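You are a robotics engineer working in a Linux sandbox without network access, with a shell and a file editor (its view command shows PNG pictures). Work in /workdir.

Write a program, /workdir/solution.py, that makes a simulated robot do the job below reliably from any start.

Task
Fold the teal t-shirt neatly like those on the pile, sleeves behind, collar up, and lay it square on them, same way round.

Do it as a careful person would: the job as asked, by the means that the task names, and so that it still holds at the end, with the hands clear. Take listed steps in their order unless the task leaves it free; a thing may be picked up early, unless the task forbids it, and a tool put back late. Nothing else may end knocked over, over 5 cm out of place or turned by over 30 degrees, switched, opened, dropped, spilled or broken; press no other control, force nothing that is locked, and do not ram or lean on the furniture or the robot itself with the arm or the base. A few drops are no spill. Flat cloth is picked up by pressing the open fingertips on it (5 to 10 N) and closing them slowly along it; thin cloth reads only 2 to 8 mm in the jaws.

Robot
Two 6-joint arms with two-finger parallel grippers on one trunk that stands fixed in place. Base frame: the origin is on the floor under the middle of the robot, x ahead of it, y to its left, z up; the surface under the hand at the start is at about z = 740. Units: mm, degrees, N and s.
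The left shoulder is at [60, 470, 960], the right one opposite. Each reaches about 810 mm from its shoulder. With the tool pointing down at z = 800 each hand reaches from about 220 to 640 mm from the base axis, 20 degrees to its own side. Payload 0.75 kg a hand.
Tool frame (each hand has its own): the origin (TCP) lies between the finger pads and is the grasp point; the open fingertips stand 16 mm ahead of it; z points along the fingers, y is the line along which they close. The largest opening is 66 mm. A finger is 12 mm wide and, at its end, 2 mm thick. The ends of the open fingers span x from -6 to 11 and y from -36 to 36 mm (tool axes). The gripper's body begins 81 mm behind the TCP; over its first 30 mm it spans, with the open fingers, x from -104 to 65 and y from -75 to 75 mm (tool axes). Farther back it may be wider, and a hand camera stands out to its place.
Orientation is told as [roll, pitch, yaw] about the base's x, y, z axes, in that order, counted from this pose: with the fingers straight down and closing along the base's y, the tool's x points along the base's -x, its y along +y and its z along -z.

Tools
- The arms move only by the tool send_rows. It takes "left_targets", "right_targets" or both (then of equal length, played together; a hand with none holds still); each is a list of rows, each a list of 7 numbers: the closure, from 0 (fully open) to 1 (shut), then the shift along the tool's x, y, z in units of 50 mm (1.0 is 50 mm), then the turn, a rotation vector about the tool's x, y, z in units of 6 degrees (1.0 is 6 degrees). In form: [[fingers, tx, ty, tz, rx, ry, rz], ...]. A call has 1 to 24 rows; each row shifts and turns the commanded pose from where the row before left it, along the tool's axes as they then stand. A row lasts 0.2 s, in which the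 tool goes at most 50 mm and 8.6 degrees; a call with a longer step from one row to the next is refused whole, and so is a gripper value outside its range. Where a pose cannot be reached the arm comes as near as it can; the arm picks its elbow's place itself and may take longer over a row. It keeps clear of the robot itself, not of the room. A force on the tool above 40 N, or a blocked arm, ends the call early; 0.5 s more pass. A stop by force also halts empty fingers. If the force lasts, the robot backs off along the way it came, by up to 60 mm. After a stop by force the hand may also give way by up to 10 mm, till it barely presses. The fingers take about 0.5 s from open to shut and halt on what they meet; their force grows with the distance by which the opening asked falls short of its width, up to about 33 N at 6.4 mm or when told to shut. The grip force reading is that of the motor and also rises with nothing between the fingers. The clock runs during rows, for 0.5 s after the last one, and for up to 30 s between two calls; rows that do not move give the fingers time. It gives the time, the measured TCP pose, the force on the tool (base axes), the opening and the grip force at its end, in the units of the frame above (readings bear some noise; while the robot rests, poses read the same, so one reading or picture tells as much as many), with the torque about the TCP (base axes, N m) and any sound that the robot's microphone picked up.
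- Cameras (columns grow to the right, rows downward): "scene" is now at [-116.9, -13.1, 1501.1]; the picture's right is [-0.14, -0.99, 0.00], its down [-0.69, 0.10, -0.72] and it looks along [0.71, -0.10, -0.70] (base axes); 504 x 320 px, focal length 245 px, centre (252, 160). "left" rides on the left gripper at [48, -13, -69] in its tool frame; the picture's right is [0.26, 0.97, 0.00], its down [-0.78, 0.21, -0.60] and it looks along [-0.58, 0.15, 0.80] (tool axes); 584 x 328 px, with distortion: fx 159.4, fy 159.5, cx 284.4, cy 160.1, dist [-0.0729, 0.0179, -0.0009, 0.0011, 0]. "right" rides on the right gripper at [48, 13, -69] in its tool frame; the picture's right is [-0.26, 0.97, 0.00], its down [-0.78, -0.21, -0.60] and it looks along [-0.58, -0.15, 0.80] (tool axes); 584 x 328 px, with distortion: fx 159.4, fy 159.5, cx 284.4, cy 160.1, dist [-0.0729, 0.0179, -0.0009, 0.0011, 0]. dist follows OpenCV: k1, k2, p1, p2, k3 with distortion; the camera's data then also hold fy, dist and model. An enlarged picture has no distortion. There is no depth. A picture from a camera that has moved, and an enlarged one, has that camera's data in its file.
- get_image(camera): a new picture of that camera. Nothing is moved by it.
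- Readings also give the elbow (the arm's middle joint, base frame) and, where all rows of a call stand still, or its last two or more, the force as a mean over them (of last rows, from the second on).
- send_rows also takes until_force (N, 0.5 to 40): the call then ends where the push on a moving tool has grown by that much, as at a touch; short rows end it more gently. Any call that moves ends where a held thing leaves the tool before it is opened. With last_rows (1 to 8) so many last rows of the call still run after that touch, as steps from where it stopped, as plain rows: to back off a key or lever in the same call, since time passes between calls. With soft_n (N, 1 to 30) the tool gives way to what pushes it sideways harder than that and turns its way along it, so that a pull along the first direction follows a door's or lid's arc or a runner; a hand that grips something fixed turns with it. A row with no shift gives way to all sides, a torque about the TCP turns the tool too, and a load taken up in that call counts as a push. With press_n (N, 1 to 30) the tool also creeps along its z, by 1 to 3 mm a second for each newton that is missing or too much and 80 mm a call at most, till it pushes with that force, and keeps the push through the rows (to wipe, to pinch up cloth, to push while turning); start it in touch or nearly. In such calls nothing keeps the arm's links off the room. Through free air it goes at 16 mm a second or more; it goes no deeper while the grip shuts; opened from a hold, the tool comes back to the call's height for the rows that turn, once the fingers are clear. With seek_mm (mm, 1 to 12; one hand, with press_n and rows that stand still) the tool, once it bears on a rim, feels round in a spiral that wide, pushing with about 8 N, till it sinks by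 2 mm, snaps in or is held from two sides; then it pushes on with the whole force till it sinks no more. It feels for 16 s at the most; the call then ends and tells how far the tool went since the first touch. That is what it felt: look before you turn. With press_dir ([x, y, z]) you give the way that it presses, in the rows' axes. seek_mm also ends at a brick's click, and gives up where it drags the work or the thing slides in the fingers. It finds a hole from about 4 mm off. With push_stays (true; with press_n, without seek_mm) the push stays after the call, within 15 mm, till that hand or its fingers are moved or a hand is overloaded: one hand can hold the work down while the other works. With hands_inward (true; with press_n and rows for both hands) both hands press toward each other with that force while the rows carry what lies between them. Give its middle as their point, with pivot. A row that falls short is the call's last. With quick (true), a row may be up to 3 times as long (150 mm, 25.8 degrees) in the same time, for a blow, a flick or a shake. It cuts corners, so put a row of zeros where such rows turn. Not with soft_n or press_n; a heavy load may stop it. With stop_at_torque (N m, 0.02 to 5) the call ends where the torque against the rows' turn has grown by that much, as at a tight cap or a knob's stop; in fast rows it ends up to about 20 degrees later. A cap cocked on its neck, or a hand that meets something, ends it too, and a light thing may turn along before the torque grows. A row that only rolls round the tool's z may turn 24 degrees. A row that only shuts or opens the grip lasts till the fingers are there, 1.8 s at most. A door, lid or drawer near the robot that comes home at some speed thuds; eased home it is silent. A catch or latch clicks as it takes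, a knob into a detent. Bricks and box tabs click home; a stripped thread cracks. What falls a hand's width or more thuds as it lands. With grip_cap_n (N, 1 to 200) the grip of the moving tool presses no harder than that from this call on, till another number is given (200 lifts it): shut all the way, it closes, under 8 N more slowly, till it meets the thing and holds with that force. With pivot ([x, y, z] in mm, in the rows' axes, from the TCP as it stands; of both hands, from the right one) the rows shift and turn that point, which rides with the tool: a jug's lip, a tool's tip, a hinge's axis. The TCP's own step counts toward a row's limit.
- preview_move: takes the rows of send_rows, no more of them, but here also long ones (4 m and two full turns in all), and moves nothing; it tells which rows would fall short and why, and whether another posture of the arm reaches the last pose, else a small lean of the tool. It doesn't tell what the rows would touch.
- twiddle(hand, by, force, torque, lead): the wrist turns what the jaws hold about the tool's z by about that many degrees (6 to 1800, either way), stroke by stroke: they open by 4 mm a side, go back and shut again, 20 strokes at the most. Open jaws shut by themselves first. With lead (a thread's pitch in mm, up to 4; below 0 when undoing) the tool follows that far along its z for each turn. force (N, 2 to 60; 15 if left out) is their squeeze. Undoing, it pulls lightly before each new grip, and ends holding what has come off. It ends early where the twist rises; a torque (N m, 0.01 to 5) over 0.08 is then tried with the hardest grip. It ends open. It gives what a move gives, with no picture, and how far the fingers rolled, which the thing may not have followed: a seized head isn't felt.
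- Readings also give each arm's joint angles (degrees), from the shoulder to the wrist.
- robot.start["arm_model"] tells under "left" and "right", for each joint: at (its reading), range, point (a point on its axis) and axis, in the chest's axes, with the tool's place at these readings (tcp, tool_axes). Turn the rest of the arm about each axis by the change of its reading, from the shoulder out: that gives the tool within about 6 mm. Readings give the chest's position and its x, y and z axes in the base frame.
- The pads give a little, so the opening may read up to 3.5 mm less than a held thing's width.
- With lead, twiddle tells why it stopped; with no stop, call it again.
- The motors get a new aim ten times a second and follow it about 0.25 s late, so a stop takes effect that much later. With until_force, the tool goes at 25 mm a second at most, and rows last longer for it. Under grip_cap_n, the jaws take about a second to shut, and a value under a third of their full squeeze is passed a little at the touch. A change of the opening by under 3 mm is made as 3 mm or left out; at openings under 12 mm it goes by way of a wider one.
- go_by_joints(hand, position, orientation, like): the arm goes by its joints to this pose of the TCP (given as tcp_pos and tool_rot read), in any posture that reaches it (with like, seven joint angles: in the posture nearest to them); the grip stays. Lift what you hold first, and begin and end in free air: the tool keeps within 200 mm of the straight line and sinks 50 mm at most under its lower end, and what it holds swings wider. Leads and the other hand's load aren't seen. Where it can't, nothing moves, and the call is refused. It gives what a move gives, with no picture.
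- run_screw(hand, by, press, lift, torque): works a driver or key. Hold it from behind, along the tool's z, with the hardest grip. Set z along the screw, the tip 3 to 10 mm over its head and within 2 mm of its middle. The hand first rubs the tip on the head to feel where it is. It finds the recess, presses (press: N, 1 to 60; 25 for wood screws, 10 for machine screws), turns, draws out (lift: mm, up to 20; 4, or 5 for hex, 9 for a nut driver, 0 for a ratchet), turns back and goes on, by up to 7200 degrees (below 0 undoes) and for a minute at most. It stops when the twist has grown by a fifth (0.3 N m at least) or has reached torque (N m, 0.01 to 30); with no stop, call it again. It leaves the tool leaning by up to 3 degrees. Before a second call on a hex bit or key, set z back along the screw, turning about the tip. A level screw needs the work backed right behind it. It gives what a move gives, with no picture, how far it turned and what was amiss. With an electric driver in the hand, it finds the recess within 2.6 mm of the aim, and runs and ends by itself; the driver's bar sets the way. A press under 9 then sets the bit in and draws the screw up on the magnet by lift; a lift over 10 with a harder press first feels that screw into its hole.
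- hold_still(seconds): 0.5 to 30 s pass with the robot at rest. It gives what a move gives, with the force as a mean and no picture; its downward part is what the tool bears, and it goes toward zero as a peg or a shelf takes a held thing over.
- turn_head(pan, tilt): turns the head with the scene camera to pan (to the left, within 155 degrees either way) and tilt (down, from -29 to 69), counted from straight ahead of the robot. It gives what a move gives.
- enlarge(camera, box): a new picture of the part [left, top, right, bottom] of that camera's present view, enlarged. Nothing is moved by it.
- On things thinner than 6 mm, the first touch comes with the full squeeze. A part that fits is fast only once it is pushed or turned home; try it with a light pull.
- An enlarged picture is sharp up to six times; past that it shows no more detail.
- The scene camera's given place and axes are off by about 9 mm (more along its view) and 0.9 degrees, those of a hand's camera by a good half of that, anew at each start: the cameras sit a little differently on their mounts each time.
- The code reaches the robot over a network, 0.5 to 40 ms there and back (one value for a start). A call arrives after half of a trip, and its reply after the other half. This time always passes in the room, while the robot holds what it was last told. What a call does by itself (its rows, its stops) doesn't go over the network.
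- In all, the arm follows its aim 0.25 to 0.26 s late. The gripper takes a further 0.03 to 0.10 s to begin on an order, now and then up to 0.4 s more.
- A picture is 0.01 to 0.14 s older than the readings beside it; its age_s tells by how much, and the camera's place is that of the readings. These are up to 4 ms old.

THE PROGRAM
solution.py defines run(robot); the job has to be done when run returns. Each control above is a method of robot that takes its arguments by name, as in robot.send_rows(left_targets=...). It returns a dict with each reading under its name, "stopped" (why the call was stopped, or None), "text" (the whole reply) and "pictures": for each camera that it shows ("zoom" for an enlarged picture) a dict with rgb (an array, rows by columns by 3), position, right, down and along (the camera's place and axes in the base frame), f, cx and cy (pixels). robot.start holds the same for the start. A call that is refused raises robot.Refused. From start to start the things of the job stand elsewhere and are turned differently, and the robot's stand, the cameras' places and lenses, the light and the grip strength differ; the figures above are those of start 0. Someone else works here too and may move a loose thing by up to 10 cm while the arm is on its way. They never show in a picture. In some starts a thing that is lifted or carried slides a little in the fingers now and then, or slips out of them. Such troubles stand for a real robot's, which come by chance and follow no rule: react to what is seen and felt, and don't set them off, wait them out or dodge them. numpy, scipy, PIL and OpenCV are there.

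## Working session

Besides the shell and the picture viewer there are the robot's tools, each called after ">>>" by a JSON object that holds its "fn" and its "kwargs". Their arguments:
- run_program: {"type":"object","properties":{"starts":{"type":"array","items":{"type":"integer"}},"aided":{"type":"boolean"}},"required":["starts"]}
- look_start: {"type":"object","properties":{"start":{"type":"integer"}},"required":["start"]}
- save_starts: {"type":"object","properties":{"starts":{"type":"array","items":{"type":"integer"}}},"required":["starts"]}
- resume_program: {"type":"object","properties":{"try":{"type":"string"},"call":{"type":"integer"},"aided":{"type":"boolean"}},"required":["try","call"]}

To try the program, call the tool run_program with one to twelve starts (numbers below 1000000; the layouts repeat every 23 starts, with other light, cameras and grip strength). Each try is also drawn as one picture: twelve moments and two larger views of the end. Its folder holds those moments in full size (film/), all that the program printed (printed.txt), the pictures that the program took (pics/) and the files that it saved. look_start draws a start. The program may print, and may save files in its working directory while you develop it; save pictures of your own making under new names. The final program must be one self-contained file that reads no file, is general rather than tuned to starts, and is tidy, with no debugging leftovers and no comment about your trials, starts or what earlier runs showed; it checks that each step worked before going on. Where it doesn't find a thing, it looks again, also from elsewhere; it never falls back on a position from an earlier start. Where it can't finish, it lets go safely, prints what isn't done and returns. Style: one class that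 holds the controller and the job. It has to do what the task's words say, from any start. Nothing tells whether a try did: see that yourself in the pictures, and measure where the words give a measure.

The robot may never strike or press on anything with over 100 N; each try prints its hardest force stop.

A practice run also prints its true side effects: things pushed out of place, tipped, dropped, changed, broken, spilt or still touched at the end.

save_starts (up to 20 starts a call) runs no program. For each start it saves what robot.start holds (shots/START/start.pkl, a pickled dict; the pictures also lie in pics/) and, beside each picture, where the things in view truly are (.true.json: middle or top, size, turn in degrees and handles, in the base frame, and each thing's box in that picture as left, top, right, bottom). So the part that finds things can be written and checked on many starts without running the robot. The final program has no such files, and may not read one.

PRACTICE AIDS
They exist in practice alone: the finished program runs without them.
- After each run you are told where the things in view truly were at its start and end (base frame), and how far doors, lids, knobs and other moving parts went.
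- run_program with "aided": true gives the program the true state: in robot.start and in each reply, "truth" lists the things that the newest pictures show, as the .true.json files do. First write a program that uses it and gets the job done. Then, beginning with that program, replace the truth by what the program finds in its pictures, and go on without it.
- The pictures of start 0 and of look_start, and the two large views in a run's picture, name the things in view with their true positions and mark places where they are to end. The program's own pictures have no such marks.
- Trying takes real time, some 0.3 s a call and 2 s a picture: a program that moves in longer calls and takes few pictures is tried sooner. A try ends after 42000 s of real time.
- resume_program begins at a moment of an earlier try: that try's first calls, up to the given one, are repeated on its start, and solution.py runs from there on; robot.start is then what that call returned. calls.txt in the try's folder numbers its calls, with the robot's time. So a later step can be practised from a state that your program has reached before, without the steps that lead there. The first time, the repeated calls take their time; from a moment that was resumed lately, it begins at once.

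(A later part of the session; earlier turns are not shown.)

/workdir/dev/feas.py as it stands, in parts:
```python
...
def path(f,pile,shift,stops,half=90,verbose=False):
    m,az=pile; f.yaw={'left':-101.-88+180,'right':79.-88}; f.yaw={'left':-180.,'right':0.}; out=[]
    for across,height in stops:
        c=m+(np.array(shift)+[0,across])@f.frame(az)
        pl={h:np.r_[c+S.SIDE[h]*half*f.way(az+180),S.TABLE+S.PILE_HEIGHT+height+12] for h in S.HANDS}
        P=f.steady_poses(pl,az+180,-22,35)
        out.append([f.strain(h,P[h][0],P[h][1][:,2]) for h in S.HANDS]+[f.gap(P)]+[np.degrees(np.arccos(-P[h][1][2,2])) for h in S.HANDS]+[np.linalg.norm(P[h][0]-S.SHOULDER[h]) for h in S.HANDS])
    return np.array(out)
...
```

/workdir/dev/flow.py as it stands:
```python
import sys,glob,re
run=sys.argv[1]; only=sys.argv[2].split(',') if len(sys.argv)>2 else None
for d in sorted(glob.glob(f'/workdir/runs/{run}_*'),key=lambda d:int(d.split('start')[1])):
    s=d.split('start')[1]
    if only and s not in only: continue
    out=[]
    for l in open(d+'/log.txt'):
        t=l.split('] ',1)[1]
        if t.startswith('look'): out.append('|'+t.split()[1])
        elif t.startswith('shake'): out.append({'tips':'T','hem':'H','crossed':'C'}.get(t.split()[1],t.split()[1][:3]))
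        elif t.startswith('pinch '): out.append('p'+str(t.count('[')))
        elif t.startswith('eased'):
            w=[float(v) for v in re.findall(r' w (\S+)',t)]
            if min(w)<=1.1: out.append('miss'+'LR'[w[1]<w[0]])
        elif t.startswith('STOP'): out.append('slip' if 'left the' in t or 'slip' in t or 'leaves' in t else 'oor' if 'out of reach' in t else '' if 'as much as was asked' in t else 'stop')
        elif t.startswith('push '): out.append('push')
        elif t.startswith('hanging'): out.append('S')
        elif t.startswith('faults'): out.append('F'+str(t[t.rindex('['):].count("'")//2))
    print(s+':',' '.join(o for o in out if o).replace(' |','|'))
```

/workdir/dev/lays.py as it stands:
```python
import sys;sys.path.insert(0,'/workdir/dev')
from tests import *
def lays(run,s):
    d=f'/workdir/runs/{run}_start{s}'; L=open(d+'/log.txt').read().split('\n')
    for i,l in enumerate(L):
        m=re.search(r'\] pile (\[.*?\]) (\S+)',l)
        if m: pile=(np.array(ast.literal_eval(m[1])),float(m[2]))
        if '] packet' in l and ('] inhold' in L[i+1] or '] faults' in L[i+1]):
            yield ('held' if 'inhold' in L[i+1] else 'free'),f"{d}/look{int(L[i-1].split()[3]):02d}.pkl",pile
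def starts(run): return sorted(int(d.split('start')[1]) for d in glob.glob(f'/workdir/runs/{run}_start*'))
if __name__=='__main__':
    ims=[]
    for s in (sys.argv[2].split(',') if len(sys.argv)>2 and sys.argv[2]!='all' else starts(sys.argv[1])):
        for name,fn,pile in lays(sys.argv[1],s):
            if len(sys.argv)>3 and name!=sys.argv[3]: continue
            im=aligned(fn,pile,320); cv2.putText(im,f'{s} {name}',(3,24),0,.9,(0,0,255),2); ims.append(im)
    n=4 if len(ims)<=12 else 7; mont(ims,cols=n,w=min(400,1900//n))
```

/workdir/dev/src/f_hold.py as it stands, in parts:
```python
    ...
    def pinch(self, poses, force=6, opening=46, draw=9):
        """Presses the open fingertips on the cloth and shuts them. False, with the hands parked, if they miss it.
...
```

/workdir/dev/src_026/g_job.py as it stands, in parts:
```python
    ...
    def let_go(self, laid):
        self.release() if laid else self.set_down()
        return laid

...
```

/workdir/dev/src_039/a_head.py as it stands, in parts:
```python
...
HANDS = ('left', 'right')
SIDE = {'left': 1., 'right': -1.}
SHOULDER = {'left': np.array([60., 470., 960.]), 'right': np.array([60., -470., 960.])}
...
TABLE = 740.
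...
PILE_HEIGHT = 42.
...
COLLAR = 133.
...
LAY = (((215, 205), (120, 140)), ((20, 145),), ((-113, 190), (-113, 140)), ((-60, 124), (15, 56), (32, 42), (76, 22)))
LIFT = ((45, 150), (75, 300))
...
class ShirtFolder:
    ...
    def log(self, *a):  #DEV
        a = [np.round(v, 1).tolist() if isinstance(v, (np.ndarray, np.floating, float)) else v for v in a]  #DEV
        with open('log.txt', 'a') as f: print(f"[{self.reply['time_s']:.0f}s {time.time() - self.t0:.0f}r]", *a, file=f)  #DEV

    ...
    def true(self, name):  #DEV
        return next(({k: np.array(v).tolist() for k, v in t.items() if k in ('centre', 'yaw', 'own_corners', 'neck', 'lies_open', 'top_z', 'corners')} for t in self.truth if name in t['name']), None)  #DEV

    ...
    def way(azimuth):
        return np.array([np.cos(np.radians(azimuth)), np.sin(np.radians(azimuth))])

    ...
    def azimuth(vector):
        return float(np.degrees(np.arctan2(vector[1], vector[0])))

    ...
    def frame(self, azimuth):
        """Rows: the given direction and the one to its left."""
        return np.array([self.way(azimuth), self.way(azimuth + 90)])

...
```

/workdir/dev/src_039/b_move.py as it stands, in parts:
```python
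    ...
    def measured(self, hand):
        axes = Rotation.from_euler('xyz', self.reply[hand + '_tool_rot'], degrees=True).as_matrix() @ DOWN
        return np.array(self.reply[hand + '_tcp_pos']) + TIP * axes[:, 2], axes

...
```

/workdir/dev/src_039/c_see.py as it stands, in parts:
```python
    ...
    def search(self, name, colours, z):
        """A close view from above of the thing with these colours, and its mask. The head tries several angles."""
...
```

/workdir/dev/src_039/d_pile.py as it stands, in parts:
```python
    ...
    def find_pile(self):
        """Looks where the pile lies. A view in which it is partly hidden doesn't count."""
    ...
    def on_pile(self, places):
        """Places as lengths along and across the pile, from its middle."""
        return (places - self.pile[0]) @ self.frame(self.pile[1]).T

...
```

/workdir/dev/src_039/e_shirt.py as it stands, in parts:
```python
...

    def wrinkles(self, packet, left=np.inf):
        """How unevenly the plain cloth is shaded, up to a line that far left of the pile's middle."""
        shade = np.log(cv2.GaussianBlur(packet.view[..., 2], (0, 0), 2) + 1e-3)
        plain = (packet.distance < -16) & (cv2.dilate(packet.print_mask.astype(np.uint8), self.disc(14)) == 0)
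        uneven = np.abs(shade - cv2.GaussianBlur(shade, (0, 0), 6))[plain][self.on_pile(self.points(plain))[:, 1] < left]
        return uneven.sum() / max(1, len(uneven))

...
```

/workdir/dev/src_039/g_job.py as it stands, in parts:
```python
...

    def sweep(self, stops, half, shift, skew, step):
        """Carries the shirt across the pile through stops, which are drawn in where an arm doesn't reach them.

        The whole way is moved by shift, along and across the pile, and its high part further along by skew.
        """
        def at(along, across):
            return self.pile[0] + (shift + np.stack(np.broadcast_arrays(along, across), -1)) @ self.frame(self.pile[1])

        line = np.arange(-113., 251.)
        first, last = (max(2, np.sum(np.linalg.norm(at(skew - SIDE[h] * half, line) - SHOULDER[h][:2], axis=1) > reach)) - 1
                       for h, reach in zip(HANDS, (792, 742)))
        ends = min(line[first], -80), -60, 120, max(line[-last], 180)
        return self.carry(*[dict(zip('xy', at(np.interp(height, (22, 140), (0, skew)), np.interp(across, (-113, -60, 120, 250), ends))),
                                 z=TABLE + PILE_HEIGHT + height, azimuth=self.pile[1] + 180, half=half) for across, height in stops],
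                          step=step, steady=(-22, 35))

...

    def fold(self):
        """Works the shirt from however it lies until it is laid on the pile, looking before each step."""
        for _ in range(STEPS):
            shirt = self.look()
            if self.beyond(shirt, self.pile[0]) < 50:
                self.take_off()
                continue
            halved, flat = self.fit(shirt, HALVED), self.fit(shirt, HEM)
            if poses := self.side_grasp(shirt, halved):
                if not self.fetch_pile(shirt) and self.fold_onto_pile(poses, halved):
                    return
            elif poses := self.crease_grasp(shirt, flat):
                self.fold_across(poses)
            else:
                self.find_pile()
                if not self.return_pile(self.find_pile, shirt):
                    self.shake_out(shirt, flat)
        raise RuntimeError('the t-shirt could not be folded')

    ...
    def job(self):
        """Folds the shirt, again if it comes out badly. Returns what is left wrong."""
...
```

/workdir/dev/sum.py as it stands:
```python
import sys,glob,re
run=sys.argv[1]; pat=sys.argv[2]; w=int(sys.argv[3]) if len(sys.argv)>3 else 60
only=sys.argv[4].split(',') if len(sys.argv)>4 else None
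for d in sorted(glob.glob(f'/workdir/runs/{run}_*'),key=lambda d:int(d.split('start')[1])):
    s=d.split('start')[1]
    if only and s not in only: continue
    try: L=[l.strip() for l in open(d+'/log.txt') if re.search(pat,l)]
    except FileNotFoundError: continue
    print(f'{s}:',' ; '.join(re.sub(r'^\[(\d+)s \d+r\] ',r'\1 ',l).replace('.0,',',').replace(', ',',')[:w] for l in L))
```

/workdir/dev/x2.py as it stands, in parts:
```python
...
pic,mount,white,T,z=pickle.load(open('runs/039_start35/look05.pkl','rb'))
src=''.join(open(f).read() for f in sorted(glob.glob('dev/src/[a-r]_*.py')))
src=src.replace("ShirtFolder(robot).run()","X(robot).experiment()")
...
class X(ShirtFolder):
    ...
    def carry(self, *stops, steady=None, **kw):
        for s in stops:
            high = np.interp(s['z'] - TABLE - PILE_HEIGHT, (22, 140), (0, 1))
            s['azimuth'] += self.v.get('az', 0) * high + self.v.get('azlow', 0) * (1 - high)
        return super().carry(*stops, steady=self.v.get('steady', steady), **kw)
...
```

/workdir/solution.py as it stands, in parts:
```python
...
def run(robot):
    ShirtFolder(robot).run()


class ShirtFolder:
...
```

```bash
cd /workdir && python3 - <<'E'
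p='dev/src/g_job.py'; s=open(p).read()
old=s[s.index("    def sweep("):s.index("    def fold(self):")]
new='''    def sweep(self, stops, trim, step):
        """Carries the shirt across the pile through stops, which are drawn in where an arm doesn't reach them.

        The trim gives half the bar's length and its twist from the pile, a shift of the whole way along and
        across the pile, and a skew that moves its high part further along.
        """
        def at(along, across):
            return self.pile[0] + (trim.shift + np.stack(np.broadcast_arrays(along, across), -1)) @ self.frame(self.pile[1])

        def too_far(hand, reach):
            along, across = -SIDE[hand] * trim.half * self.way(trim.twist)
            return np.sum(np.linalg.norm(at(trim.skew + along, line + across) - SHOULDER[hand][:2], axis=1) > reach)

        line = np.arange(-113., 251.)
        ends = min(line[0] + too_far('left', 793), -80), -60, 120, max(line[-1] - too_far('right', 744), 180)
        return self.carry(*[dict(zip('xy', at(np.interp(height, (22, 140), (0, trim.skew)), np.interp(across, (-113, -60, 120, 250), ends))),
                                 z=TABLE + PILE_HEIGHT + height, azimuth=self.pile[1] + 180 + trim.twist, half=trim.half)
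                            for across, height in stops], step=step, steady=(-22, 35))

    def fold_onto_pile(self, poses, halved):
        """Hangs the halved shirt from its left fold line and lays it on the pile with both sides under. True if it did.

        It is looked at before the hands let go, and lifted and laid anew if it lies badly.
        """
        left, right = (poses[h][0][:2] for h in HANDS)
        along = ((left + right) / 2 - halved.origin) @ self.way(halved.azimuth) - (COLLAR + halved.end) / 2 + 13
        trim = SimpleNamespace(half=np.linalg.norm(left - right) / 2 + 10, twist=2.5, shift=np.array([along, 0]), skew=0)
        if not self.pinch(poses, 8, 62):
            return False
        held = self.carry({'x': 420, 'z': TABLE + 150}, {'x': 420, 'y': 100, 'z': TABLE + 375, 'azimuth': 90})
        self.aim = {h: (np.append(self.measured(h)[0][:2], place[2]), axes) for h, (place, axes) in self.aim.items()}
        held = held and self.carry({'half': trim.half}, step=15)
        self.log('hanging', np.linalg.norm(left - right) / 2, self.true('teal'))  #DEV
        self.find_pile()
        for approach, tolerance in (((), .85), (LIFT, .93), (LIFT, 1), (LIFT, np.inf)):
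            self.log('test', 'lay', trim.shift, trim.skew, trim.twist)  #DEV
            held = held and self.sweep([*approach, (250, 295)], trim, 46) and all(self.sweep(stops, trim, 30) for stops in LAY)
            if not held:
                break
            packet = self.packet()
            overhang, slant = self.overhang(packet), self.slant(packet)
            self.log('inhold', overhang, self.wrinkles(packet, 25) * 1000, 'slant', slant)  #DEV
            off = np.clip(overhang.mean(0) - [3, 0], -20, 20)
            if max(np.abs(overhang).max() / 19, abs(off[0]) / 11.5, np.ptp(overhang[:, 0]) / 20,
                   abs(slant) / 6.5, self.wrinkles(packet, 25) / .03) < tolerance:
                break
            trim.shift -= [.3, .8] * off
            trim.skew = np.clip(trim.skew - .6 * off[0], -24, 14)
            trim.twist = np.clip(trim.twist - .7 * slant, -3, 9)
        return self.let_go(held)

'''
open(p,'w').write(s.replace(old,new))
p='dev/src/e_shirt.py'; s=open(p).read()
new='''    def slant(self, packet):
        """The angle by which the packet's right edge is turned from the pile's."""
        along, across = self.on_pile(packet.points).T
        near, far = (across[np.abs(along - at) < 10].min(initial=0) for at in (-65, 65))
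        return self.azimuth([130, far - near])

    def wrinkles('''
open(p,'w').write(s.replace("    def wrinkles(",new))
E
sh dev/build.sh; cat dev/mock2.py | head -50; timeout 500 python3 dev/mock2.py 2>&1 | tail -15
```

```text
1014 solution.py
import sys;sys.path.insert(0,'/workdir/dev')
from mock import *
class Refused(Exception): pass
Mock.Refused=Refused
def go(pile,pics,method,variant=0):
    os.chdir('/tmp'); m=Mock(); f=S.ShirtFolder(m); f.sketch=lambda *a,**k:None
    f.say=lambda t:print('  ',t,*[(np.round(f.aim[h][0]).tolist(),round(np.degrees(np.arccos(min(1,-f.aim[h][1][2,2]))))) for h in S.HANDS],round(f.gap(f.aim))) if t=='carried' and '-v' in sys.argv else None
    f.log=lambda *a:print(f'[{m.t:.0f}]',*[np.round(v).tolist() if isinstance(v,(np.ndarray,float)) else v for v in a][:9]) if a[0] not in ('look','fit') else None
    m.pic=pics[0][0]; f.calibrate=lambda:None; f.pile=pile; f.find_pile=lambda:None; f.overview=m.pic
    look=f.look; it=iter(pics)
    def nxt(*a,**k):
        m.pic,f.mount,f.white=next(it,pics[-1])[:3]; f.overview=m.pic
        return look(*a,**k)
    f.look=nxt; f.variant=variant; f.park(); print(getattr(f,method)()); print('time',m.t,'calls',m.calls)
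if __name__=='__main__':
    L=lambda p:pickle.load(open('/workdir/runs/'+p,'rb'))
    seq=lambda s,*n:[L(f'026_start{s}/look{k:02d}.pkl') for k in n]
    import time;t=time.time()
    go((np.array([342.,-359.]),0.),seq(10,2)+seq(16,10)+seq(16,10)+seq(0,2,3,4,5,5,5)+[L(sorted(glob.glob('/workdir/runs/026_start0/look*'))[-2][14:])],'run'); print(time.time()-t)
[272] packet [359.0, -214.0] -25.0 None None
[272] push [386.0, -117.0] [310.0, -258.0] 245.0 270.0 [344.0, -360.0] 0.0
[291] packet [359.0, -214.0] -25.0 None None
[291] push [386.0, -117.0] [310.0, -258.0] 245.0 270.0 [344.0, -360.0] 0.0
[310] packet [359.0, -214.0] -25.0 None None
[310] push [386.0, -117.0] [310.0, -258.0] 245.0 270.0 [344.0, -360.0] 0.0
[329] packet [359.0, -214.0] -25.0 None None
[329] push [386.0, -117.0] [310.0, -258.0] 245.0 270.0 [344.0, -360.0] 0.0
[348] packet [359.0, -214.0] -25.0 None None
[348] push [386.0, -117.0] [310.0, -258.0] 245.0 270.0 [344.0, -360.0] 0.0
[367] packet [359.0, -214.0] -25.0 None None
Not done: the pile is not back in its place
None
time 367.09999999999997 calls 205
6.753154516220093
```

>>> {"fn": "run_program", "kwargs": {"starts": [58,47,48,49,50,51,52,53,54,55,56,57]}}

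```text
start 58: the program ran to its end; ended at 199 s after 138 calls; force stops 0; side effects: none; picture: runs/041_start58/film.png
truly, at the start (base frame, mm): teal crew t-shirt middle [439.0, 64.0, 768.0], its own corners (two of the hem, then the upper outer ends) [[374.0, 65.0, 742.0], [424.0, -11.0, 742.0], [461.0, -30.0, 741.0], [375.0, 132.0, 741.0]], the middle of its top edge [541.0, 71.0, 742.0], 20% lying open; folded red crew t-shirt middle [327.0, -251.0, 771.0], turned -80.0 degrees; folded blue crew t-shirt middle [341.0, -251.0, 750.0], turned -83.0 degrees
truly, at the end (base frame, mm): teal crew t-shirt middle [322.0, -254.0, 793.0], its own corners (two of the hem, then the upper outer ends) [[419.0, -196.0, 783.0], [414.0, -235.0, 783.0], [362.0, -177.0, 783.0], [332.0, -307.0, 795.0]], the middle of its top edge [430.0, -234.0, 787.0], 26% lying open

start 47: the program ran to its end; ended at 187 s after 130 calls; force stops 0; side effects: none; picture: runs/041_start47/film.png
truly, at the start (base frame, mm): teal crew t-shirt middle [426.0, 18.0, 768.0], its own corners (two of the hem, then the upper outer ends) [[361.0, 27.0, 742.0], [400.0, -55.0, 742.0], [434.0, -78.0, 741.0], [371.0, 94.0, 741.0]], the middle of its top edge [527.0, 10.0, 742.0], 20% lying open; folded red crew t-shirt middle [323.0, -269.0, 771.0], turned -105.0 degrees; folded blue crew t-shirt middle [330.0, -280.0, 750.0], turned -108.0 degrees
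truly, at the end (base frame, mm): teal crew t-shirt middle [328.0, -265.0, 793.0], its own corners (two of the hem, then the upper outer ends) [[434.0, -280.0, 783.0], [411.0, -304.0, 783.0], [351.0, -224.0, 783.0], [348.0, -318.0, 797.0]], the middle of its top edge [437.0, -292.0, 786.0], 28% lying open

start 48: the program ran to its end; ended at 159 s after 101 calls; force stops 0; side effects: none; picture: runs/041_start48/film.png
truly, at the start (base frame, mm): teal crew t-shirt middle [351.0, 133.0, 768.0], its own corners (two of the hem, then the upper outer ends) [[290.0, 159.0, 742.0], [308.0, 68.0, 742.0], [335.0, 38.0, 741.0], [317.0, 220.0, 741.0]], the middle of its top edge [447.0, 101.0, 742.0], 20% lying open; folded red crew t-shirt middle [332.0, -241.0, 771.0], turned -121.0 degrees; folded blue crew t-shirt middle [335.0, -249.0, 750.0], turned -124.0 degrees
truly, at the end (base frame, mm): teal crew t-shirt middle [335.0, -243.0, 793.0], its own corners (two of the hem, then the upper outer ends) [[438.0, -271.0, 783.0], [404.0, -317.0, 783.0], [374.0, -219.0, 783.0], [336.0, -293.0, 791.0]], the middle of its top edge [436.0, -293.0, 786.0], 29% lying open

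start 49: the program ran to its end; ended at 196 s after 132 calls; force stops 0; side effects: none; picture: runs/041_start49/film.png
truly, at the start (base frame, mm): teal crew t-shirt middle [345.0, 20.0, 768.0], its own corners (two of the hem, then the upper outer ends) [[280.0, 32.0, 742.0], [317.0, -52.0, 742.0], [350.0, -76.0, 741.0], [293.0, 98.0, 741.0]], the middle of its top edge [446.0, 10.0, 742.0], 21% lying open; folded red crew t-shirt middle [407.0, -271.0, 771.0], turned -69.0 degrees; folded blue crew t-shirt middle [420.0, -273.0, 750.0], turned -72.0 degrees
truly, at the end (base frame, mm): teal crew t-shirt middle [404.0, -266.0, 793.0], its own corners (two of the hem, then the upper outer ends) [[481.0, -174.0, 783.0], [489.0, -230.0, 783.0], [394.0, -215.0, 783.0], [456.0, -285.0, 791.0]], the middle of its top edge [503.0, -214.0, 787.0], 28% lying open

start 50: the program ran to its end; ended at 186 s after 131 calls; force stops 0; side effects: none; picture: runs/041_start50/film.png
truly, at the start (base frame, mm): teal crew t-shirt middle [335.0, 49.0, 768.0], its own corners (two of the hem, then the upper outer ends) [[272.0, 66.0, 742.0], [301.0, -21.0, 742.0], [332.0, -48.0, 741.0], [290.0, 131.0, 741.0]], the middle of its top edge [435.0, 30.0, 742.0], 21% lying open; folded red crew t-shirt middle [453.0, -315.0, 771.0], turned -110.0 degrees; folded blue crew t-shirt middle [458.0, -323.0, 750.0], turned -113.0 degrees
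truly, at the end (base frame, mm): teal crew t-shirt middle [449.0, -327.0, 792.0], its own corners (two of the hem, then the upper outer ends) [[568.0, -315.0, 783.0], [524.0, -382.0, 783.0], [492.0, -314.0, 783.0], [458.0, -373.0, 793.0]], the middle of its top edge [560.0, -335.0, 786.0], 29% lying open; folded red crew t-shirt middle [452.0, -329.0, 771.0], turned -109.0 degrees

start 51: the program ran to its end; ended at 637 s after 406 calls; force stops 0; side effects: none; picture: runs/041_start51/film.png
truly, at the start (base frame, mm): teal crew t-shirt middle [416.0, 44.0, 768.0], its own corners (two of the hem, then the upper outer ends) [[351.0, 49.0, 742.0], [397.0, -31.0, 742.0], [432.0, -51.0, 741.0], [357.0, 116.0, 741.0]], the middle of its top edge [518.0, 44.0, 742.0], 21% lying open; folded red crew t-shirt middle [360.0, -413.0, 771.0], turned -90.0 degrees; folded blue crew t-shirt middle [371.0, -422.0, 750.0], turned -93.0 degrees
truly, at the end (base frame, mm): teal crew t-shirt middle [356.0, -419.0, 792.0], its own corners (two of the hem, then the upper outer ends) [[458.0, -344.0, 783.0], [419.0, -411.0, 783.0], [346.0, -376.0, 782.0], [395.0, -435.0, 791.0]], the middle of its top edge [478.0, -412.0, 787.0], 29% lying open; folded red crew t-shirt middle [364.0, -416.0, 771.0], turned -78.0 degrees; folded blue crew t-shirt middle [378.0, -411.0, 750.0], turned -80.0 degrees

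start 52: the program ran to its end; ended at 246 s after 157 calls; force stops 0; side effects: none; picture: runs/041_start52/film.png
truly, at the start (base frame, mm): teal crew t-shirt middle [325.0, 105.0, 768.0], its own corners (two of the hem, then the upper outer ends) [[267.0, 136.0, 742.0], [277.0, 45.0, 742.0], [301.0, 11.0, 741.0], [299.0, 195.0, 741.0]], the middle of its top edge [419.0, 64.0, 742.0], 20% lying open; folded red crew t-shirt middle [446.0, -388.0, 771.0], turned -72.0 degrees; folded blue crew t-shirt middle [459.0, -388.0, 750.0], turned -74.0 degrees
truly, at the end (base frame, mm): teal crew t-shirt middle [441.0, -374.0, 795.0], its own corners (two of the hem, then the upper outer ends) [[528.0, -308.0, 783.0], [501.0, -337.0, 783.0], [436.0, -316.0, 783.0], [495.0, -393.0, 791.0]], the middle of its top edge [547.0, -328.0, 785.0], 27% lying open; folded red crew t-shirt middle [450.0, -375.0, 771.0], turned -65.0 degrees; folded blue crew t-shirt middle [461.0, -374.0, 750.0], turned -68.0 degrees

start 53: the program ran to its end; ended at 150 s after 102 calls; force stops 0; side effects: none; picture: runs/041_start53/film.png
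truly, at the start (base frame, mm): teal crew t-shirt middle [454.0, 164.0, 768.0], its own corners (two of the hem, then the upper outer ends) [[394.0, 190.0, 742.0], [410.0, 100.0, 742.0], [436.0, 69.0, 741.0], [422.0, 251.0, 741.0]], the middle of its top edge [550.0, 129.0, 742.0], 21% lying open; folded red crew t-shirt middle [369.0, -194.0, 771.0], turned -104.0 degrees; folded blue crew t-shirt middle [377.0, -206.0, 750.0], turned -106.0 degrees
truly, at the end (base frame, mm): teal crew t-shirt middle [361.0, -188.0, 793.0], its own corners (two of the hem, then the upper outer ends) [[478.0, -169.0, 783.0], [435.0, -218.0, 783.0], [370.0, -144.0, 783.0], [396.0, -235.0, 791.0]], the middle of its top edge [472.0, -217.0, 787.0], 28% lying open

start 54: the program ran to its end; ended at 193 s after 134 calls; force stops 0; side effects: none; picture: runs/041_start54/film.png
truly, at the start (base frame, mm): teal crew t-shirt middle [411.0, 115.0, 768.0], its own corners (two of the hem, then the upper outer ends) [[346.0, 117.0, 742.0], [395.0, 39.0, 742.0], [431.0, 20.0, 741.0], [349.0, 184.0, 741.0]], the middle of its top edge [513.0, 119.0, 742.0], 20% lying open; folded red crew t-shirt middle [430.0, -385.0, 771.0], turned -101.0 degrees; folded blue crew t-shirt middle [438.0, -399.0, 750.0], turned -104.0 degrees
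truly, at the end (base frame, mm): teal crew t-shirt middle [430.0, -387.0, 792.0], its own corners (two of the hem, then the upper outer ends) [[533.0, -330.0, 783.0], [499.0, -380.0, 783.0], [427.0, -346.0, 782.0], [474.0, -417.0, 791.0]], the middle of its top edge [546.0, -375.0, 785.0], 29% lying open; folded red crew t-shirt middle [438.0, -390.0, 771.0], turned -86.0 degrees; folded blue crew t-shirt middle [448.0, -384.0, 750.0], turned -91.0 degrees

start 55: the program ran to its end; ended at 216 s after 144 calls; force stops 0; side effects: none; picture: runs/041_start55/film.png
truly, at the start (base frame, mm): teal crew t-shirt middle [484.0, 153.0, 768.0], its own corners (two of the hem, then the upper outer ends) [[420.0, 167.0, 742.0], [452.0, 82.0, 742.0], [485.0, 56.0, 741.0], [436.0, 233.0, 741.0]], the middle of its top edge [585.0, 137.0, 742.0], 20% lying open; folded red crew t-shirt middle [391.0, -245.0, 771.0], turned -83.0 degrees; folded blue crew t-shirt middle [404.0, -248.0, 750.0], turned -86.0 degrees
truly, at the end (base frame, mm): teal crew t-shirt middle [379.0, -248.0, 795.0], its own corners (two of the hem, then the upper outer ends) [[483.0, -185.0, 783.0], [428.0, -231.0, 787.0], [388.0, -169.0, 783.0], [430.0, -271.0, 796.0]], the middle of its top edge [500.0, -264.0, 784.0], 27% lying open

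start 56: the program ran to its end; ended at 220 s after 158 calls; force stops 0; side effects: none; picture: runs/041_start56/film.png
truly, at the start (base frame, mm): teal crew t-shirt middle [557.0, 186.0, 768.0], its own corners (two of the hem, then the upper outer ends) [[498.0, 214.0, 742.0], [511.0, 123.0, 742.0], [537.0, 91.0, 741.0], [527.0, 274.0, 741.0]], the middle of its top edge [652.0, 149.0, 742.0], 21% lying open; folded red crew t-shirt middle [542.0, -304.0, 771.0], turned -103.0 degrees; folded blue crew t-shirt middle [550.0, -317.0, 750.0], turned -105.0 degrees
truly, at the end (base frame, mm): teal crew t-shirt middle [549.0, -290.0, 793.0], its own corners (two of the hem, then the upper outer ends) [[648.0, -302.0, 783.0], [638.0, -331.0, 783.0], [570.0, -236.0, 782.0], [587.0, -333.0, 791.0]], the middle of its top edge [654.0, -321.0, 789.0], 27% lying open; yellow wide-footed mug middle [3.0, 737.0, 772.0], turned 30.0 degrees

start 57: the program ran to its end; ended at 153 s after 101 calls; force stops 0; side effects: none; picture: runs/041_start57/film.png
truly, at the start (base frame, mm): teal crew t-shirt middle [396.0, 158.0, 768.0], its own corners (two of the hem, then the upper outer ends) [[336.0, 185.0, 742.0], [351.0, 95.0, 742.0], [377.0, 63.0, 741.0], [365.0, 246.0, 741.0]], the middle of its top edge [491.0, 122.0, 742.0], 20% lying open; folded red crew t-shirt middle [431.0, -178.0, 771.0], turned -102.0 degrees; folded blue crew t-shirt middle [439.0, -191.0, 750.0], turned -104.0 degrees
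truly, at the end (base frame, mm): teal crew t-shirt middle [431.0, -169.0, 793.0], its own corners (two of the hem, then the upper outer ends) [[525.0, -168.0, 783.0], [523.0, -248.0, 783.0], [450.0, -134.0, 783.0], [477.0, -208.0, 786.0]], the middle of its top edge [540.0, -198.0, 783.0], 29% lying open
```

```bash
cd /workdir && cp -r dev/src dev/src_041; python3 dev/flow.py 041; python3 dev/sum.py 041 'faults|inhold|test' 170; cat runs/041_*/printed.txt; python3 dev/lays.py 041 all free
```

```text
47: |1 T p2|2 H p2|3 p2 oor|4 push|5 p2 S|6|7 F0 push|8
48: |1 T p2|2 H p2|3 p2 oor|4 p2 S|5|6 F0
49: |1 T p2|2 H p2|3 p2 oor|4 push|5 p2 S|6 oor|7 F0 push|8
50: |1 T p2|2 H p2|3 p2 oor|4 push|5 p2 S|6|7 F0 push|8
51: |1 T p2|2 H p2|3 p2 oor|4 push|5 p2 S|6|7|8|9|10 F1 push|11|12|13 p1|14 T p2|15 T p2|16 C p2 oor oor oor|17 T p2|18 H p2|19 C p2|20 p2 oor|21 p2 oor|22 push|23 p2 S|24|25|26|27|28 F0 push|29
52: |1 T p2|2 H p2|3 p2 oor|4 push|5 p2 S|6|7|8|9|10 F0 push|11
53: |1 T p2|2 H p2|3 p2 oor|4 p2 S|5|6 F0
54: |1 T p2|2 H p2|3 p2 oor|4 push|5 p2 S|6|7 F0 push|8
55: |1 T p2|2 H p2|3 p2 oor|4 push|5 p2 S|6|7|8 oor|9 F0 push|10
56: |1 p1 missR|2 T p2|3 H p2|4 p2 oor|5 push|6 p2 S|7|8 F0 push|9 push|10
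57: |1 T p2|2 H p2|3 p2 oor|4 p2 S|5|6 F0
58: |1 T p2|2 H p2|3 p2 oor|4 push|5 p2 S|6|7|8 F0 push|9
47: 141 test lay [-0.2,0.0] 0 2.5 ; 158 inhold [[9.2,9.0],[7.7,-2.3]] 16.5 slant 0.7 ; 171 faults [222.8,187.4] edges [[10.1,7.7],[5.7,6.1]] fill 91.6 out 3.6 wr 16.5 print 4509 [-30.6,7.5] []
48: 130 test lay [-0.9,0.0] 0 2.5 ; 145 inhold [[12.4,-4.2],[10.8,-3.2]] 15.699999809265137 slant 3.2 ; 159 faults [220.2,193.0] edges [[12.9,-4.7],[1.2,5.9]] fill 91.9 out 4.2 wr 14.899999618530273 print 4392 [-26.8,4.4] []
49: 147 test lay [-0.7,0.0] 0 2.5 ; 164 inhold [[10.7,9.5],[1.8,-4.0]] 22.0 slant 2.2 ; 178 faults [230.9,188.0] edges [[4.1,7.6],[1,10.9]] fill 87.9 out 4.5 wr 16.100000381469727 print 4495 [-32.5,-3.5] []
50: 141 test lay [-0.2,0.0] 0 2.5 ; 160 inhold [[8,-3.4],[-5.1,-3.7]] 18.899999618530273 slant 2.6 ; 168 faults [222.8,198.7] edges [[7.5,-2.7],[-5.1,12.8]] fill 87.8 out 7.8 wr 18.399999618530273 print 3990 [-29.3,18.3] []
51: 150 test lay [-1.1,0.0] 0 2.5 ; 165 inhold [[-4.7,-6.6],[14.2,-4.2]] 28.600000381469727 slant 3.7 ; 165 test lay [-1.6,4.3] -1.0 -0.1 ; 178 inhold [[-13.7,1.4],[16.3,3.2]] 18.700000762939453 slant 1.9 ; 178 test lay [-1.1,2.5] -0.0 -1.5 ; 190 inhold [[-15.1,-3.2],[6.1,4.2]] 15.300000190734863 slant -0.4 ; 190 test lay [1.2,2.1] 4.5 -1.2 ; 203 inhold [[-15.7,-0.9],[10.6,0.2]] 19.600000381469727 slant -0.0 ; 216 faults [242.5,188.6] edges [[-15.1,-2.4],[6.7,2.6]] fill 86.9 out 10.4 wr 22.5 print 4489 [-19.7,22.3] ['its front is not in the middle on top'] ; 550 test lay [-1.6,0.0] 0 2.5 ; 565 inhold [[-5.1,-3.4],[2.9,2.2]] 29.299999237060547 slant 1.1 ; 565 test lay [-0.4,0.5] 2.5 1.7 ; 579 inhold [[-11.1,-3.4],[2.8,3.6]] 29.200000762939453 slant 1.8 ; 579 test lay [1.7,0.4] 6.7 0.5 ; 593 inhold [[-15.4,-4.0],[4.8,2.2]] 23.799999237060547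 slant 0.5 ; 593 test lay [4.2,1.2] 11.7 0.1 ; 607 inhold [[-7.6,-6.7],[4.2,4.1]] 22.100000381469727 slant -0.5 ; 616 faults [240.6,199.9] edges [[-8.7,-7.5],[8.5,7.7]] fill 86.5 out 14.2 wr 23.5 print 4288 [-28.9,1.0] []
52: 149 test lay [0.4,0.0] 0 2.5 ; 166 inhold [[-16.7,0.1],[-8.3,-2.8]] 28.700000762939453 slant 2.6 ; 166 test lay [5.1,1.1] 9.3 0.7 ; 180 inhold [[-10.3,8.5],[-0.9,-5.1]] 34.20000076293945 slant -1.4 ; 180 test lay [7.7,-0.3] 14.0 1.6 ; 194 inhold [[-7.8,1.9],[-6.4,-0.9]] 38.400001525878906 slant 2.0 ; 194 test lay [10.7,-0.7] 14.0 0.2 ; 209 inhold [[7.7,9.9],[-5,-3.4]] 24.299999237060547 slant -1.3 ; 223 faults [213.7,183.0] edges [[7.2,8.8],[-8.3,2.9]] fill 91.1 out 4.7 wr 23.100000381469727 print 3766 [-19.6,2.3] []
53: 125 test lay [-0.5,0.0] 0 2.5 ; 141 inhold [[-8.3,7.0],[-3.9,-1.6]] 19.899999618530273 slant 0.4 ; 150 faults [232.6,190.0] edges [[-8.5,6.0],[-1.2,6.0]] fill 88.1 out 7.1 wr 18.799999237060547 print 4246 [-28.8,7.3] []
54: 147 test lay [-0.4,0.0] 0 2.5 ; 163 inhold [[0.6,-0.8],[0.7,2.1]] 23.899999618530273 slant 5.4 ; 172 faults [231.3,192.8] edges [[0.6,-0.8],[-0.1,7.7]] fill 87.3 out 11.6 wr 20.100000381469727 print 3953 [-26.2,8.6] []
55: 148 test lay [-0.7,0.0] 0 2.5 ; 165 inhold [[11.5,23.5],[10.5,4.5]] 36.29999923706055 slant -0.9 ; 165 test lay [-3.1,-11.2] -4.8 3.1 ; 178 inhold [[4.5,7.5],[2.5,-12.5]] 29.0 slant 2.2 ; 178 test lay [-3.3,-9.2] -5.1 1.6 ; 190 inhold [[-7.5,8.5],[-5.5,-10.5]] 26.200000762939453 slant 0.9 ; 200 faults [230,177.1] edges [[-7.5,7.5],[-6.5,-2.5]] fill 87.0 out 14.1 wr 18.0 print 3537 [-27.2,-10.8] []
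56: 162 test lay [-0.7,0.0] 0 2.5 ; 178 inhold [[2.8,4.4],[-0.8,-11.5]] 17.700000762939453 slant 0.2 ; 186 faults [221.2,190.7] edges [[3.8,0.2],[-4.2,0.1]] fill 87.9 out 10.2 wr 18.700000762939453 print 4321 [-31.6,-0.6] []
57: 128 test lay [-0.1,0.0] 0 2.5 ; 144 inhold [[9.4,4.6],[-6.4,0.3]] 19.700000762939453 slant -2.8 ; 153 faults [213.7,199.2] edges [[11,3.8],[-5.9,14.2]] fill 89.5 out 4.1 wr 17.200000762939453 print 3711 [-25.3,5.6] []
58: 145 test lay [-0.8,0.0] 0 2.5 ; 161 inhold [[18.8,31.6],[24.2,1.5]] 27.100000381469727 slant -4.4 ; 161 test lay [-6.3,-13.3] -11.1 5.6 ; 173 inhold [[11.9,14.3],[9.3,-13.1]] 18.700000762939453 slant -0.7 ; 182 faults [225.2,170.4] edges [[12.2,12.5],[9,-5.8]] fill 90.1 out 3.5 wr 16.200000762939453 print 4568 [-30.2,-10.0] []
```

View /workdir/pics/a.png

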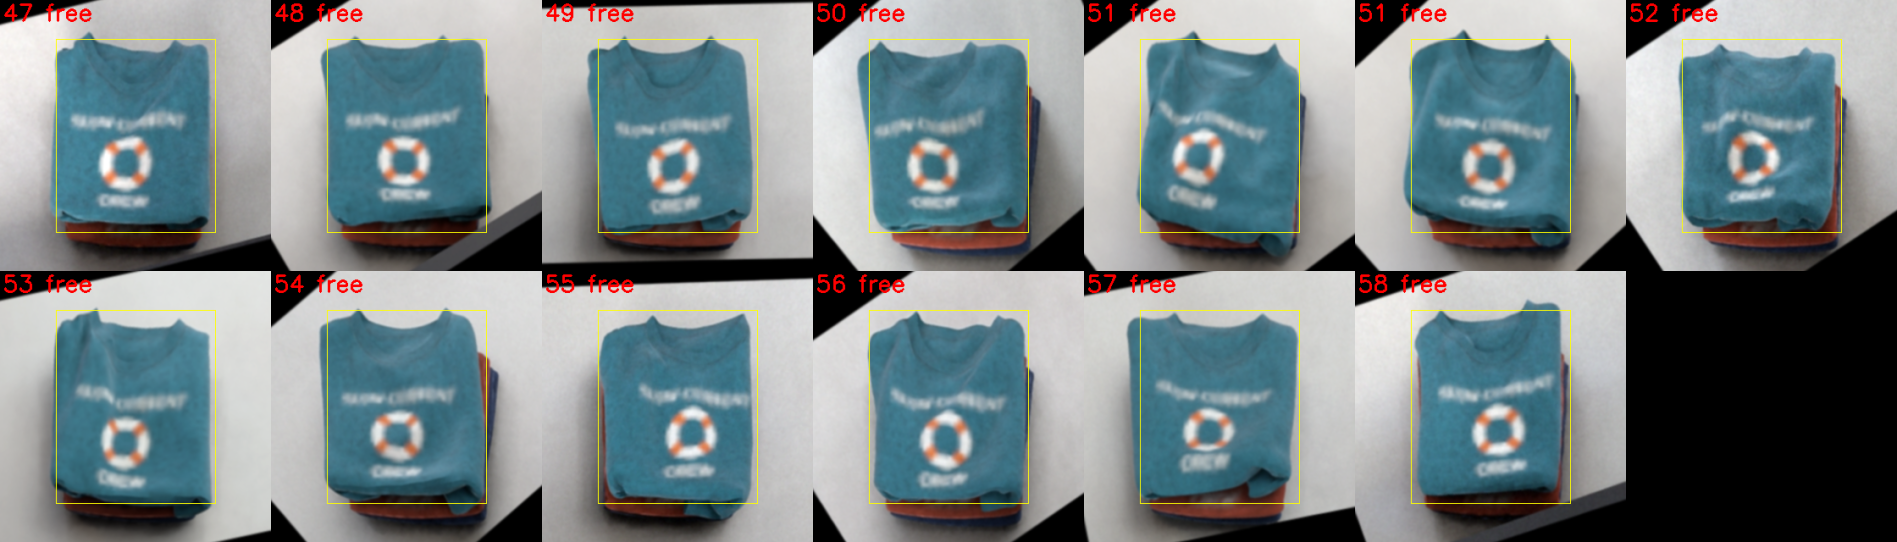

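```bash
cd /workdir && cat > dev/outs.py <<'E'
import sys;sys.path.insert(0,'/workdir/dev')
from lays import *
T={}
for run in sys.argv[1:]:
    for s in starts(run):
        for l in open(f'/workdir/runs/{run}_start{s}/log.txt'):
            if '] faults' in l: T.setdefault(s%23,[]).append(f"{run[1:]}:{re.search(r' out ([0-9.]+)',l)[1]}/{float(re.search(r'fill ([0-9.]+)',l)[1]):.0f}")
for k in sorted(T): print(k,*T[k])
E
python3 dev/outs.py 036 037 038 039 041; grep -h -E "\] pile" runs/041_start51/log.txt | cut -c1-70;  python3 dev/lays.py 041 51,52,55
```

```text
0 38:12.2/86 38:4.1/90 39:4.6/91
1 36:5.4/93 37:5.6/91 37:4.1/91 38:6.0/90 38:5.8/90 41:3.6/92
2 36:5.0/91 38:2.8/92 38:1.6/92 41:4.2/92
3 38:2.9/88 41:4.5/88
4 37:3.9/86 41:7.8/88
5 38:11.9/85 38:7.4/91 41:10.4/87 41:14.2/86
6 36:7.4/91 37:7.2/91 37:5.3/88 41:4.7/91
7 36:6.5/89 38:4.7/90 38:1.8/94 41:7.1/88
8 36:10.4/89 37:5.5/92 41:11.6/87
9 37:1.0/93 38:5.9/92 38:4.1/90 41:14.1/87
10 36:7.8/88 37:14.5/86 37:5.0/86 41:10.2/88
11 36:7.7/88 37:2.2/90 38:2.6/92 38:6.5/91 41:4.1/90
12 36:6.8/83 37:7.5/86 37:4.6/84 39:4.0/86 41:3.5/90
13 38:13.5/86 38:6.7/86 39:11.5/88
14 36:1.6/94 38:3.2/92 39:4.5/90
15 37:2.7/92 37:7.5/89 39:2.4/94
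16 38:14.2/83 38:3.5/91 39:5.0/90
17 36:3.7/93 37:5.2/92 39:2.7/93
18 36:4.5/90 38:6.3/90 39:2.9/93
19 36:8.0/90 37:17.8/83 37:4.0/91 39:8.2/89
20 39:2.9/92
21 39:2.7/92
22 39:4.0/91
[16s 15r] pile [357.2, -412.6] 1.2 [222.0, 178.3] None None
[16s 19r] pile [356.7, -412.7] 1.3 [221.1, 178.2] None None
[49s 285r] pile [357.2, -412.7] 1.2 [222.0, 178.2] None None
[108s 904r] pile [357.2, -412.7] 1.3 [222.0, 178.2] None None
[130s 930r] pile [409.2, -218.4] -36.3 [220.6, 182.5] None None
[130s 933r] pile [409.7, -218.0] -36.6 [220.8, 182.6] None None
[150s 1255r] pile [409.6, -218.0] -36.6 [221.0, 182.6] None None
[266s 2576r] pile [349.5, -415.9] 2.5 [221.9, 179.2] None None
[300s 2816r] pile [349.5, -416.0] 2.6 [221.9, 179.1] None None
[334s 2998r] pile [349.5, -416.0] 2.6 [221.9, 179.1] None None
[361s 3103r] pile [349.5, -416.0] 2.6 [221.9, 179.1] None None
[391s 3253r] pile [349.5, -416.0] 2.6 [221.9, 179.1] None None
[418s 3364r] pile [349.5, -416.0] 2.7 [222.0, 179.0] None None
[508s 3848r] pile [349.5, -416.0] 2.6 [221.9, 179.1] None None
[531s 3874r] pile [406.2, -230.5] -42.1 [221.0, 183.3] None None
[531s 3877r] pile [406.6, -230.3] -42.5 [221.3, 183.5] None None
[550s 4011r] pile [406.8, -230.4] -42.5 [220.8, 183.4] None None
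```

View /workdir/pics/a.png

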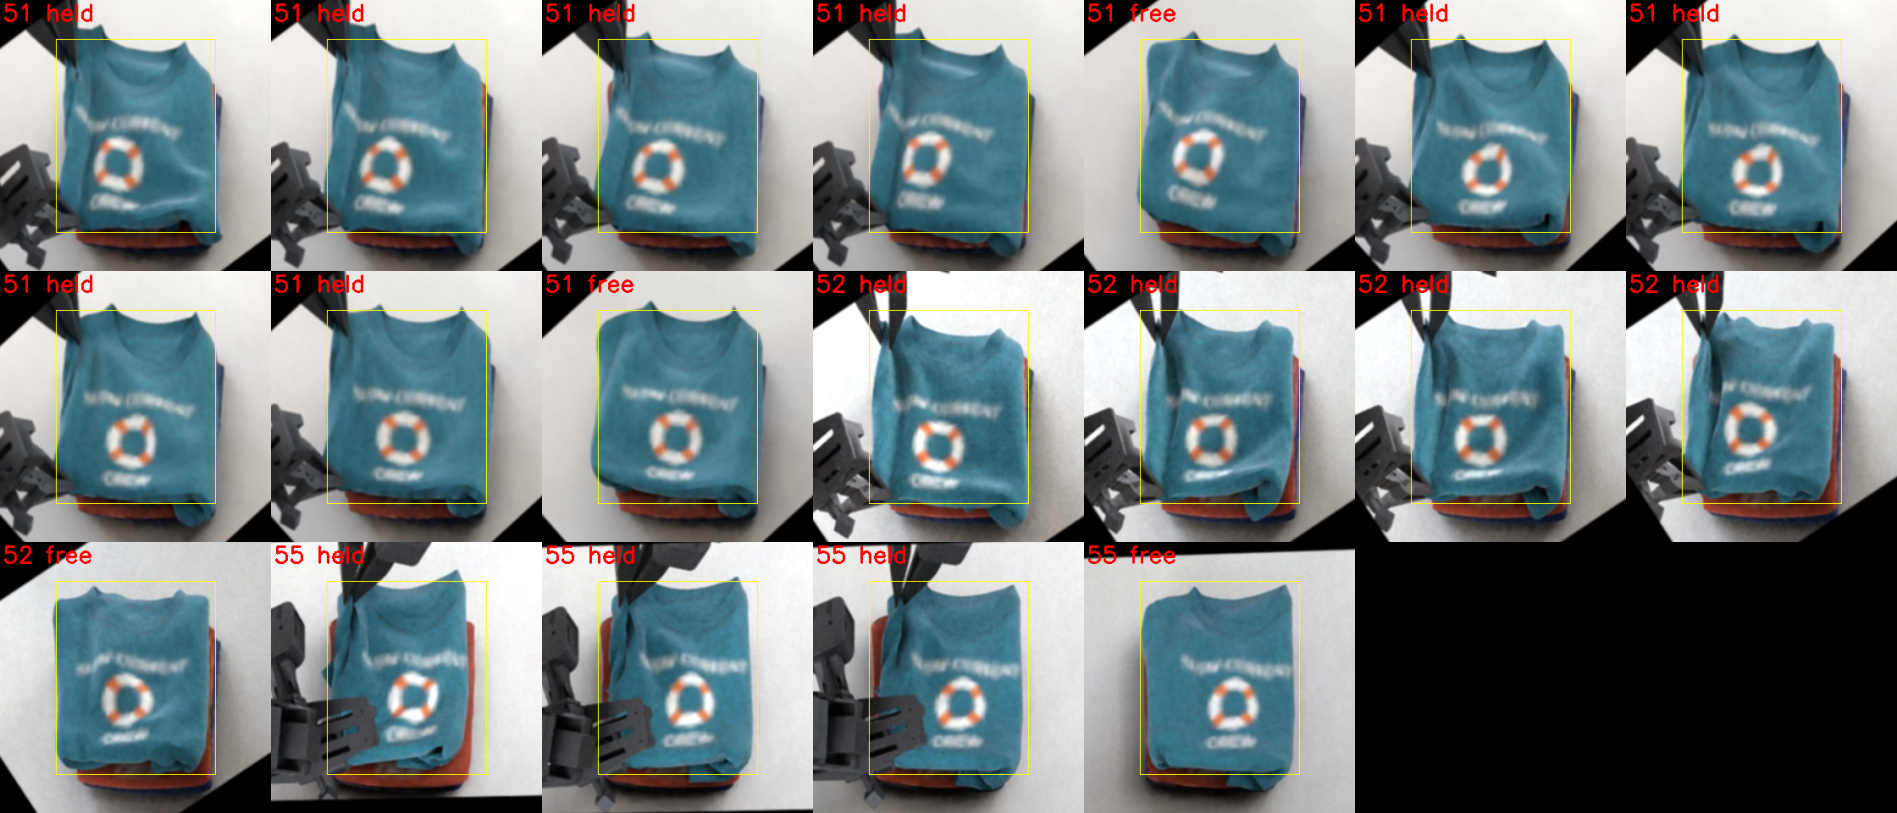

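```bash
cd /workdir && sed -i 's/twist=2.5, shift/twist=0, shift/; s/(COLLAR + halved.end) \/ 2 + 13/(COLLAR + halved.end) \/ 2 + 14/' dev/src/g_job.py && cat > dev/x3.py <<'E'
import glob
src=''.join(open(f).read() for f in sorted(glob.glob('dev/src/[a-r]_*.py')))
src=src.replace("ShirtFolder(robot).run()","X(robot).run()")
src=src.replace("        for approach, tolerance in (((), .85)","        if held: self.experiment(trim)\n        for approach, tolerance in (((), .85)")
src+='''

class Done(Exception):
    pass


class X(ShirtFolder):
    v = {}
    def steady_poses(self, places, azimuth, along, across):
        high = np.interp(np.mean([p[2] for p in places.values()]) - TABLE - PILE_HEIGHT - 15, (30, 135), (0, 1))
        places = {h: p - [0, 0, SIDE[h] * high * self.v.get('rise', 0) / 2] for h, p in places.items()}
        return super().steady_poses(places, azimuth, self.v.get('along', along), across)
    def experiment(self, trim):
        first = True
        for name, v in (('base', {}), ('rise+16', dict(rise=16)), ('rise-16', dict(rise=-16)), ('twist-4', dict(twist=-4)), ('half+7', dict(half=7)), ('along-38', dict(along=-38)), ('base2', {})):
            self.v = v; t = SimpleNamespace(half=trim.half + v.get('half', 0), twist=v.get('twist', 0), shift=trim.shift, skew=0)
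            self.log('test', name)
            if not (self.sweep([*(() if first else LIFT), (250, 295)], t, 46) and all(self.sweep(stops, t, 30) for stops in LAY)): break
            first = False
            packet = self.packet(); self.log('inhold', self.overhang(packet), self.wrinkles(packet, 25) * 1000, 'slant', self.slant(packet))
        raise Done
    def run(self):
        with suppress(Done): self.job()
'''
open('solution.py','w').write(src); compile(src,'s','exec')
E
python3 dev/x3.py && grep -n "experiment" solution.py; nproc
```

```text
939:        if held: self.experiment(trim)
1028:    def experiment(self, trim):
2
```

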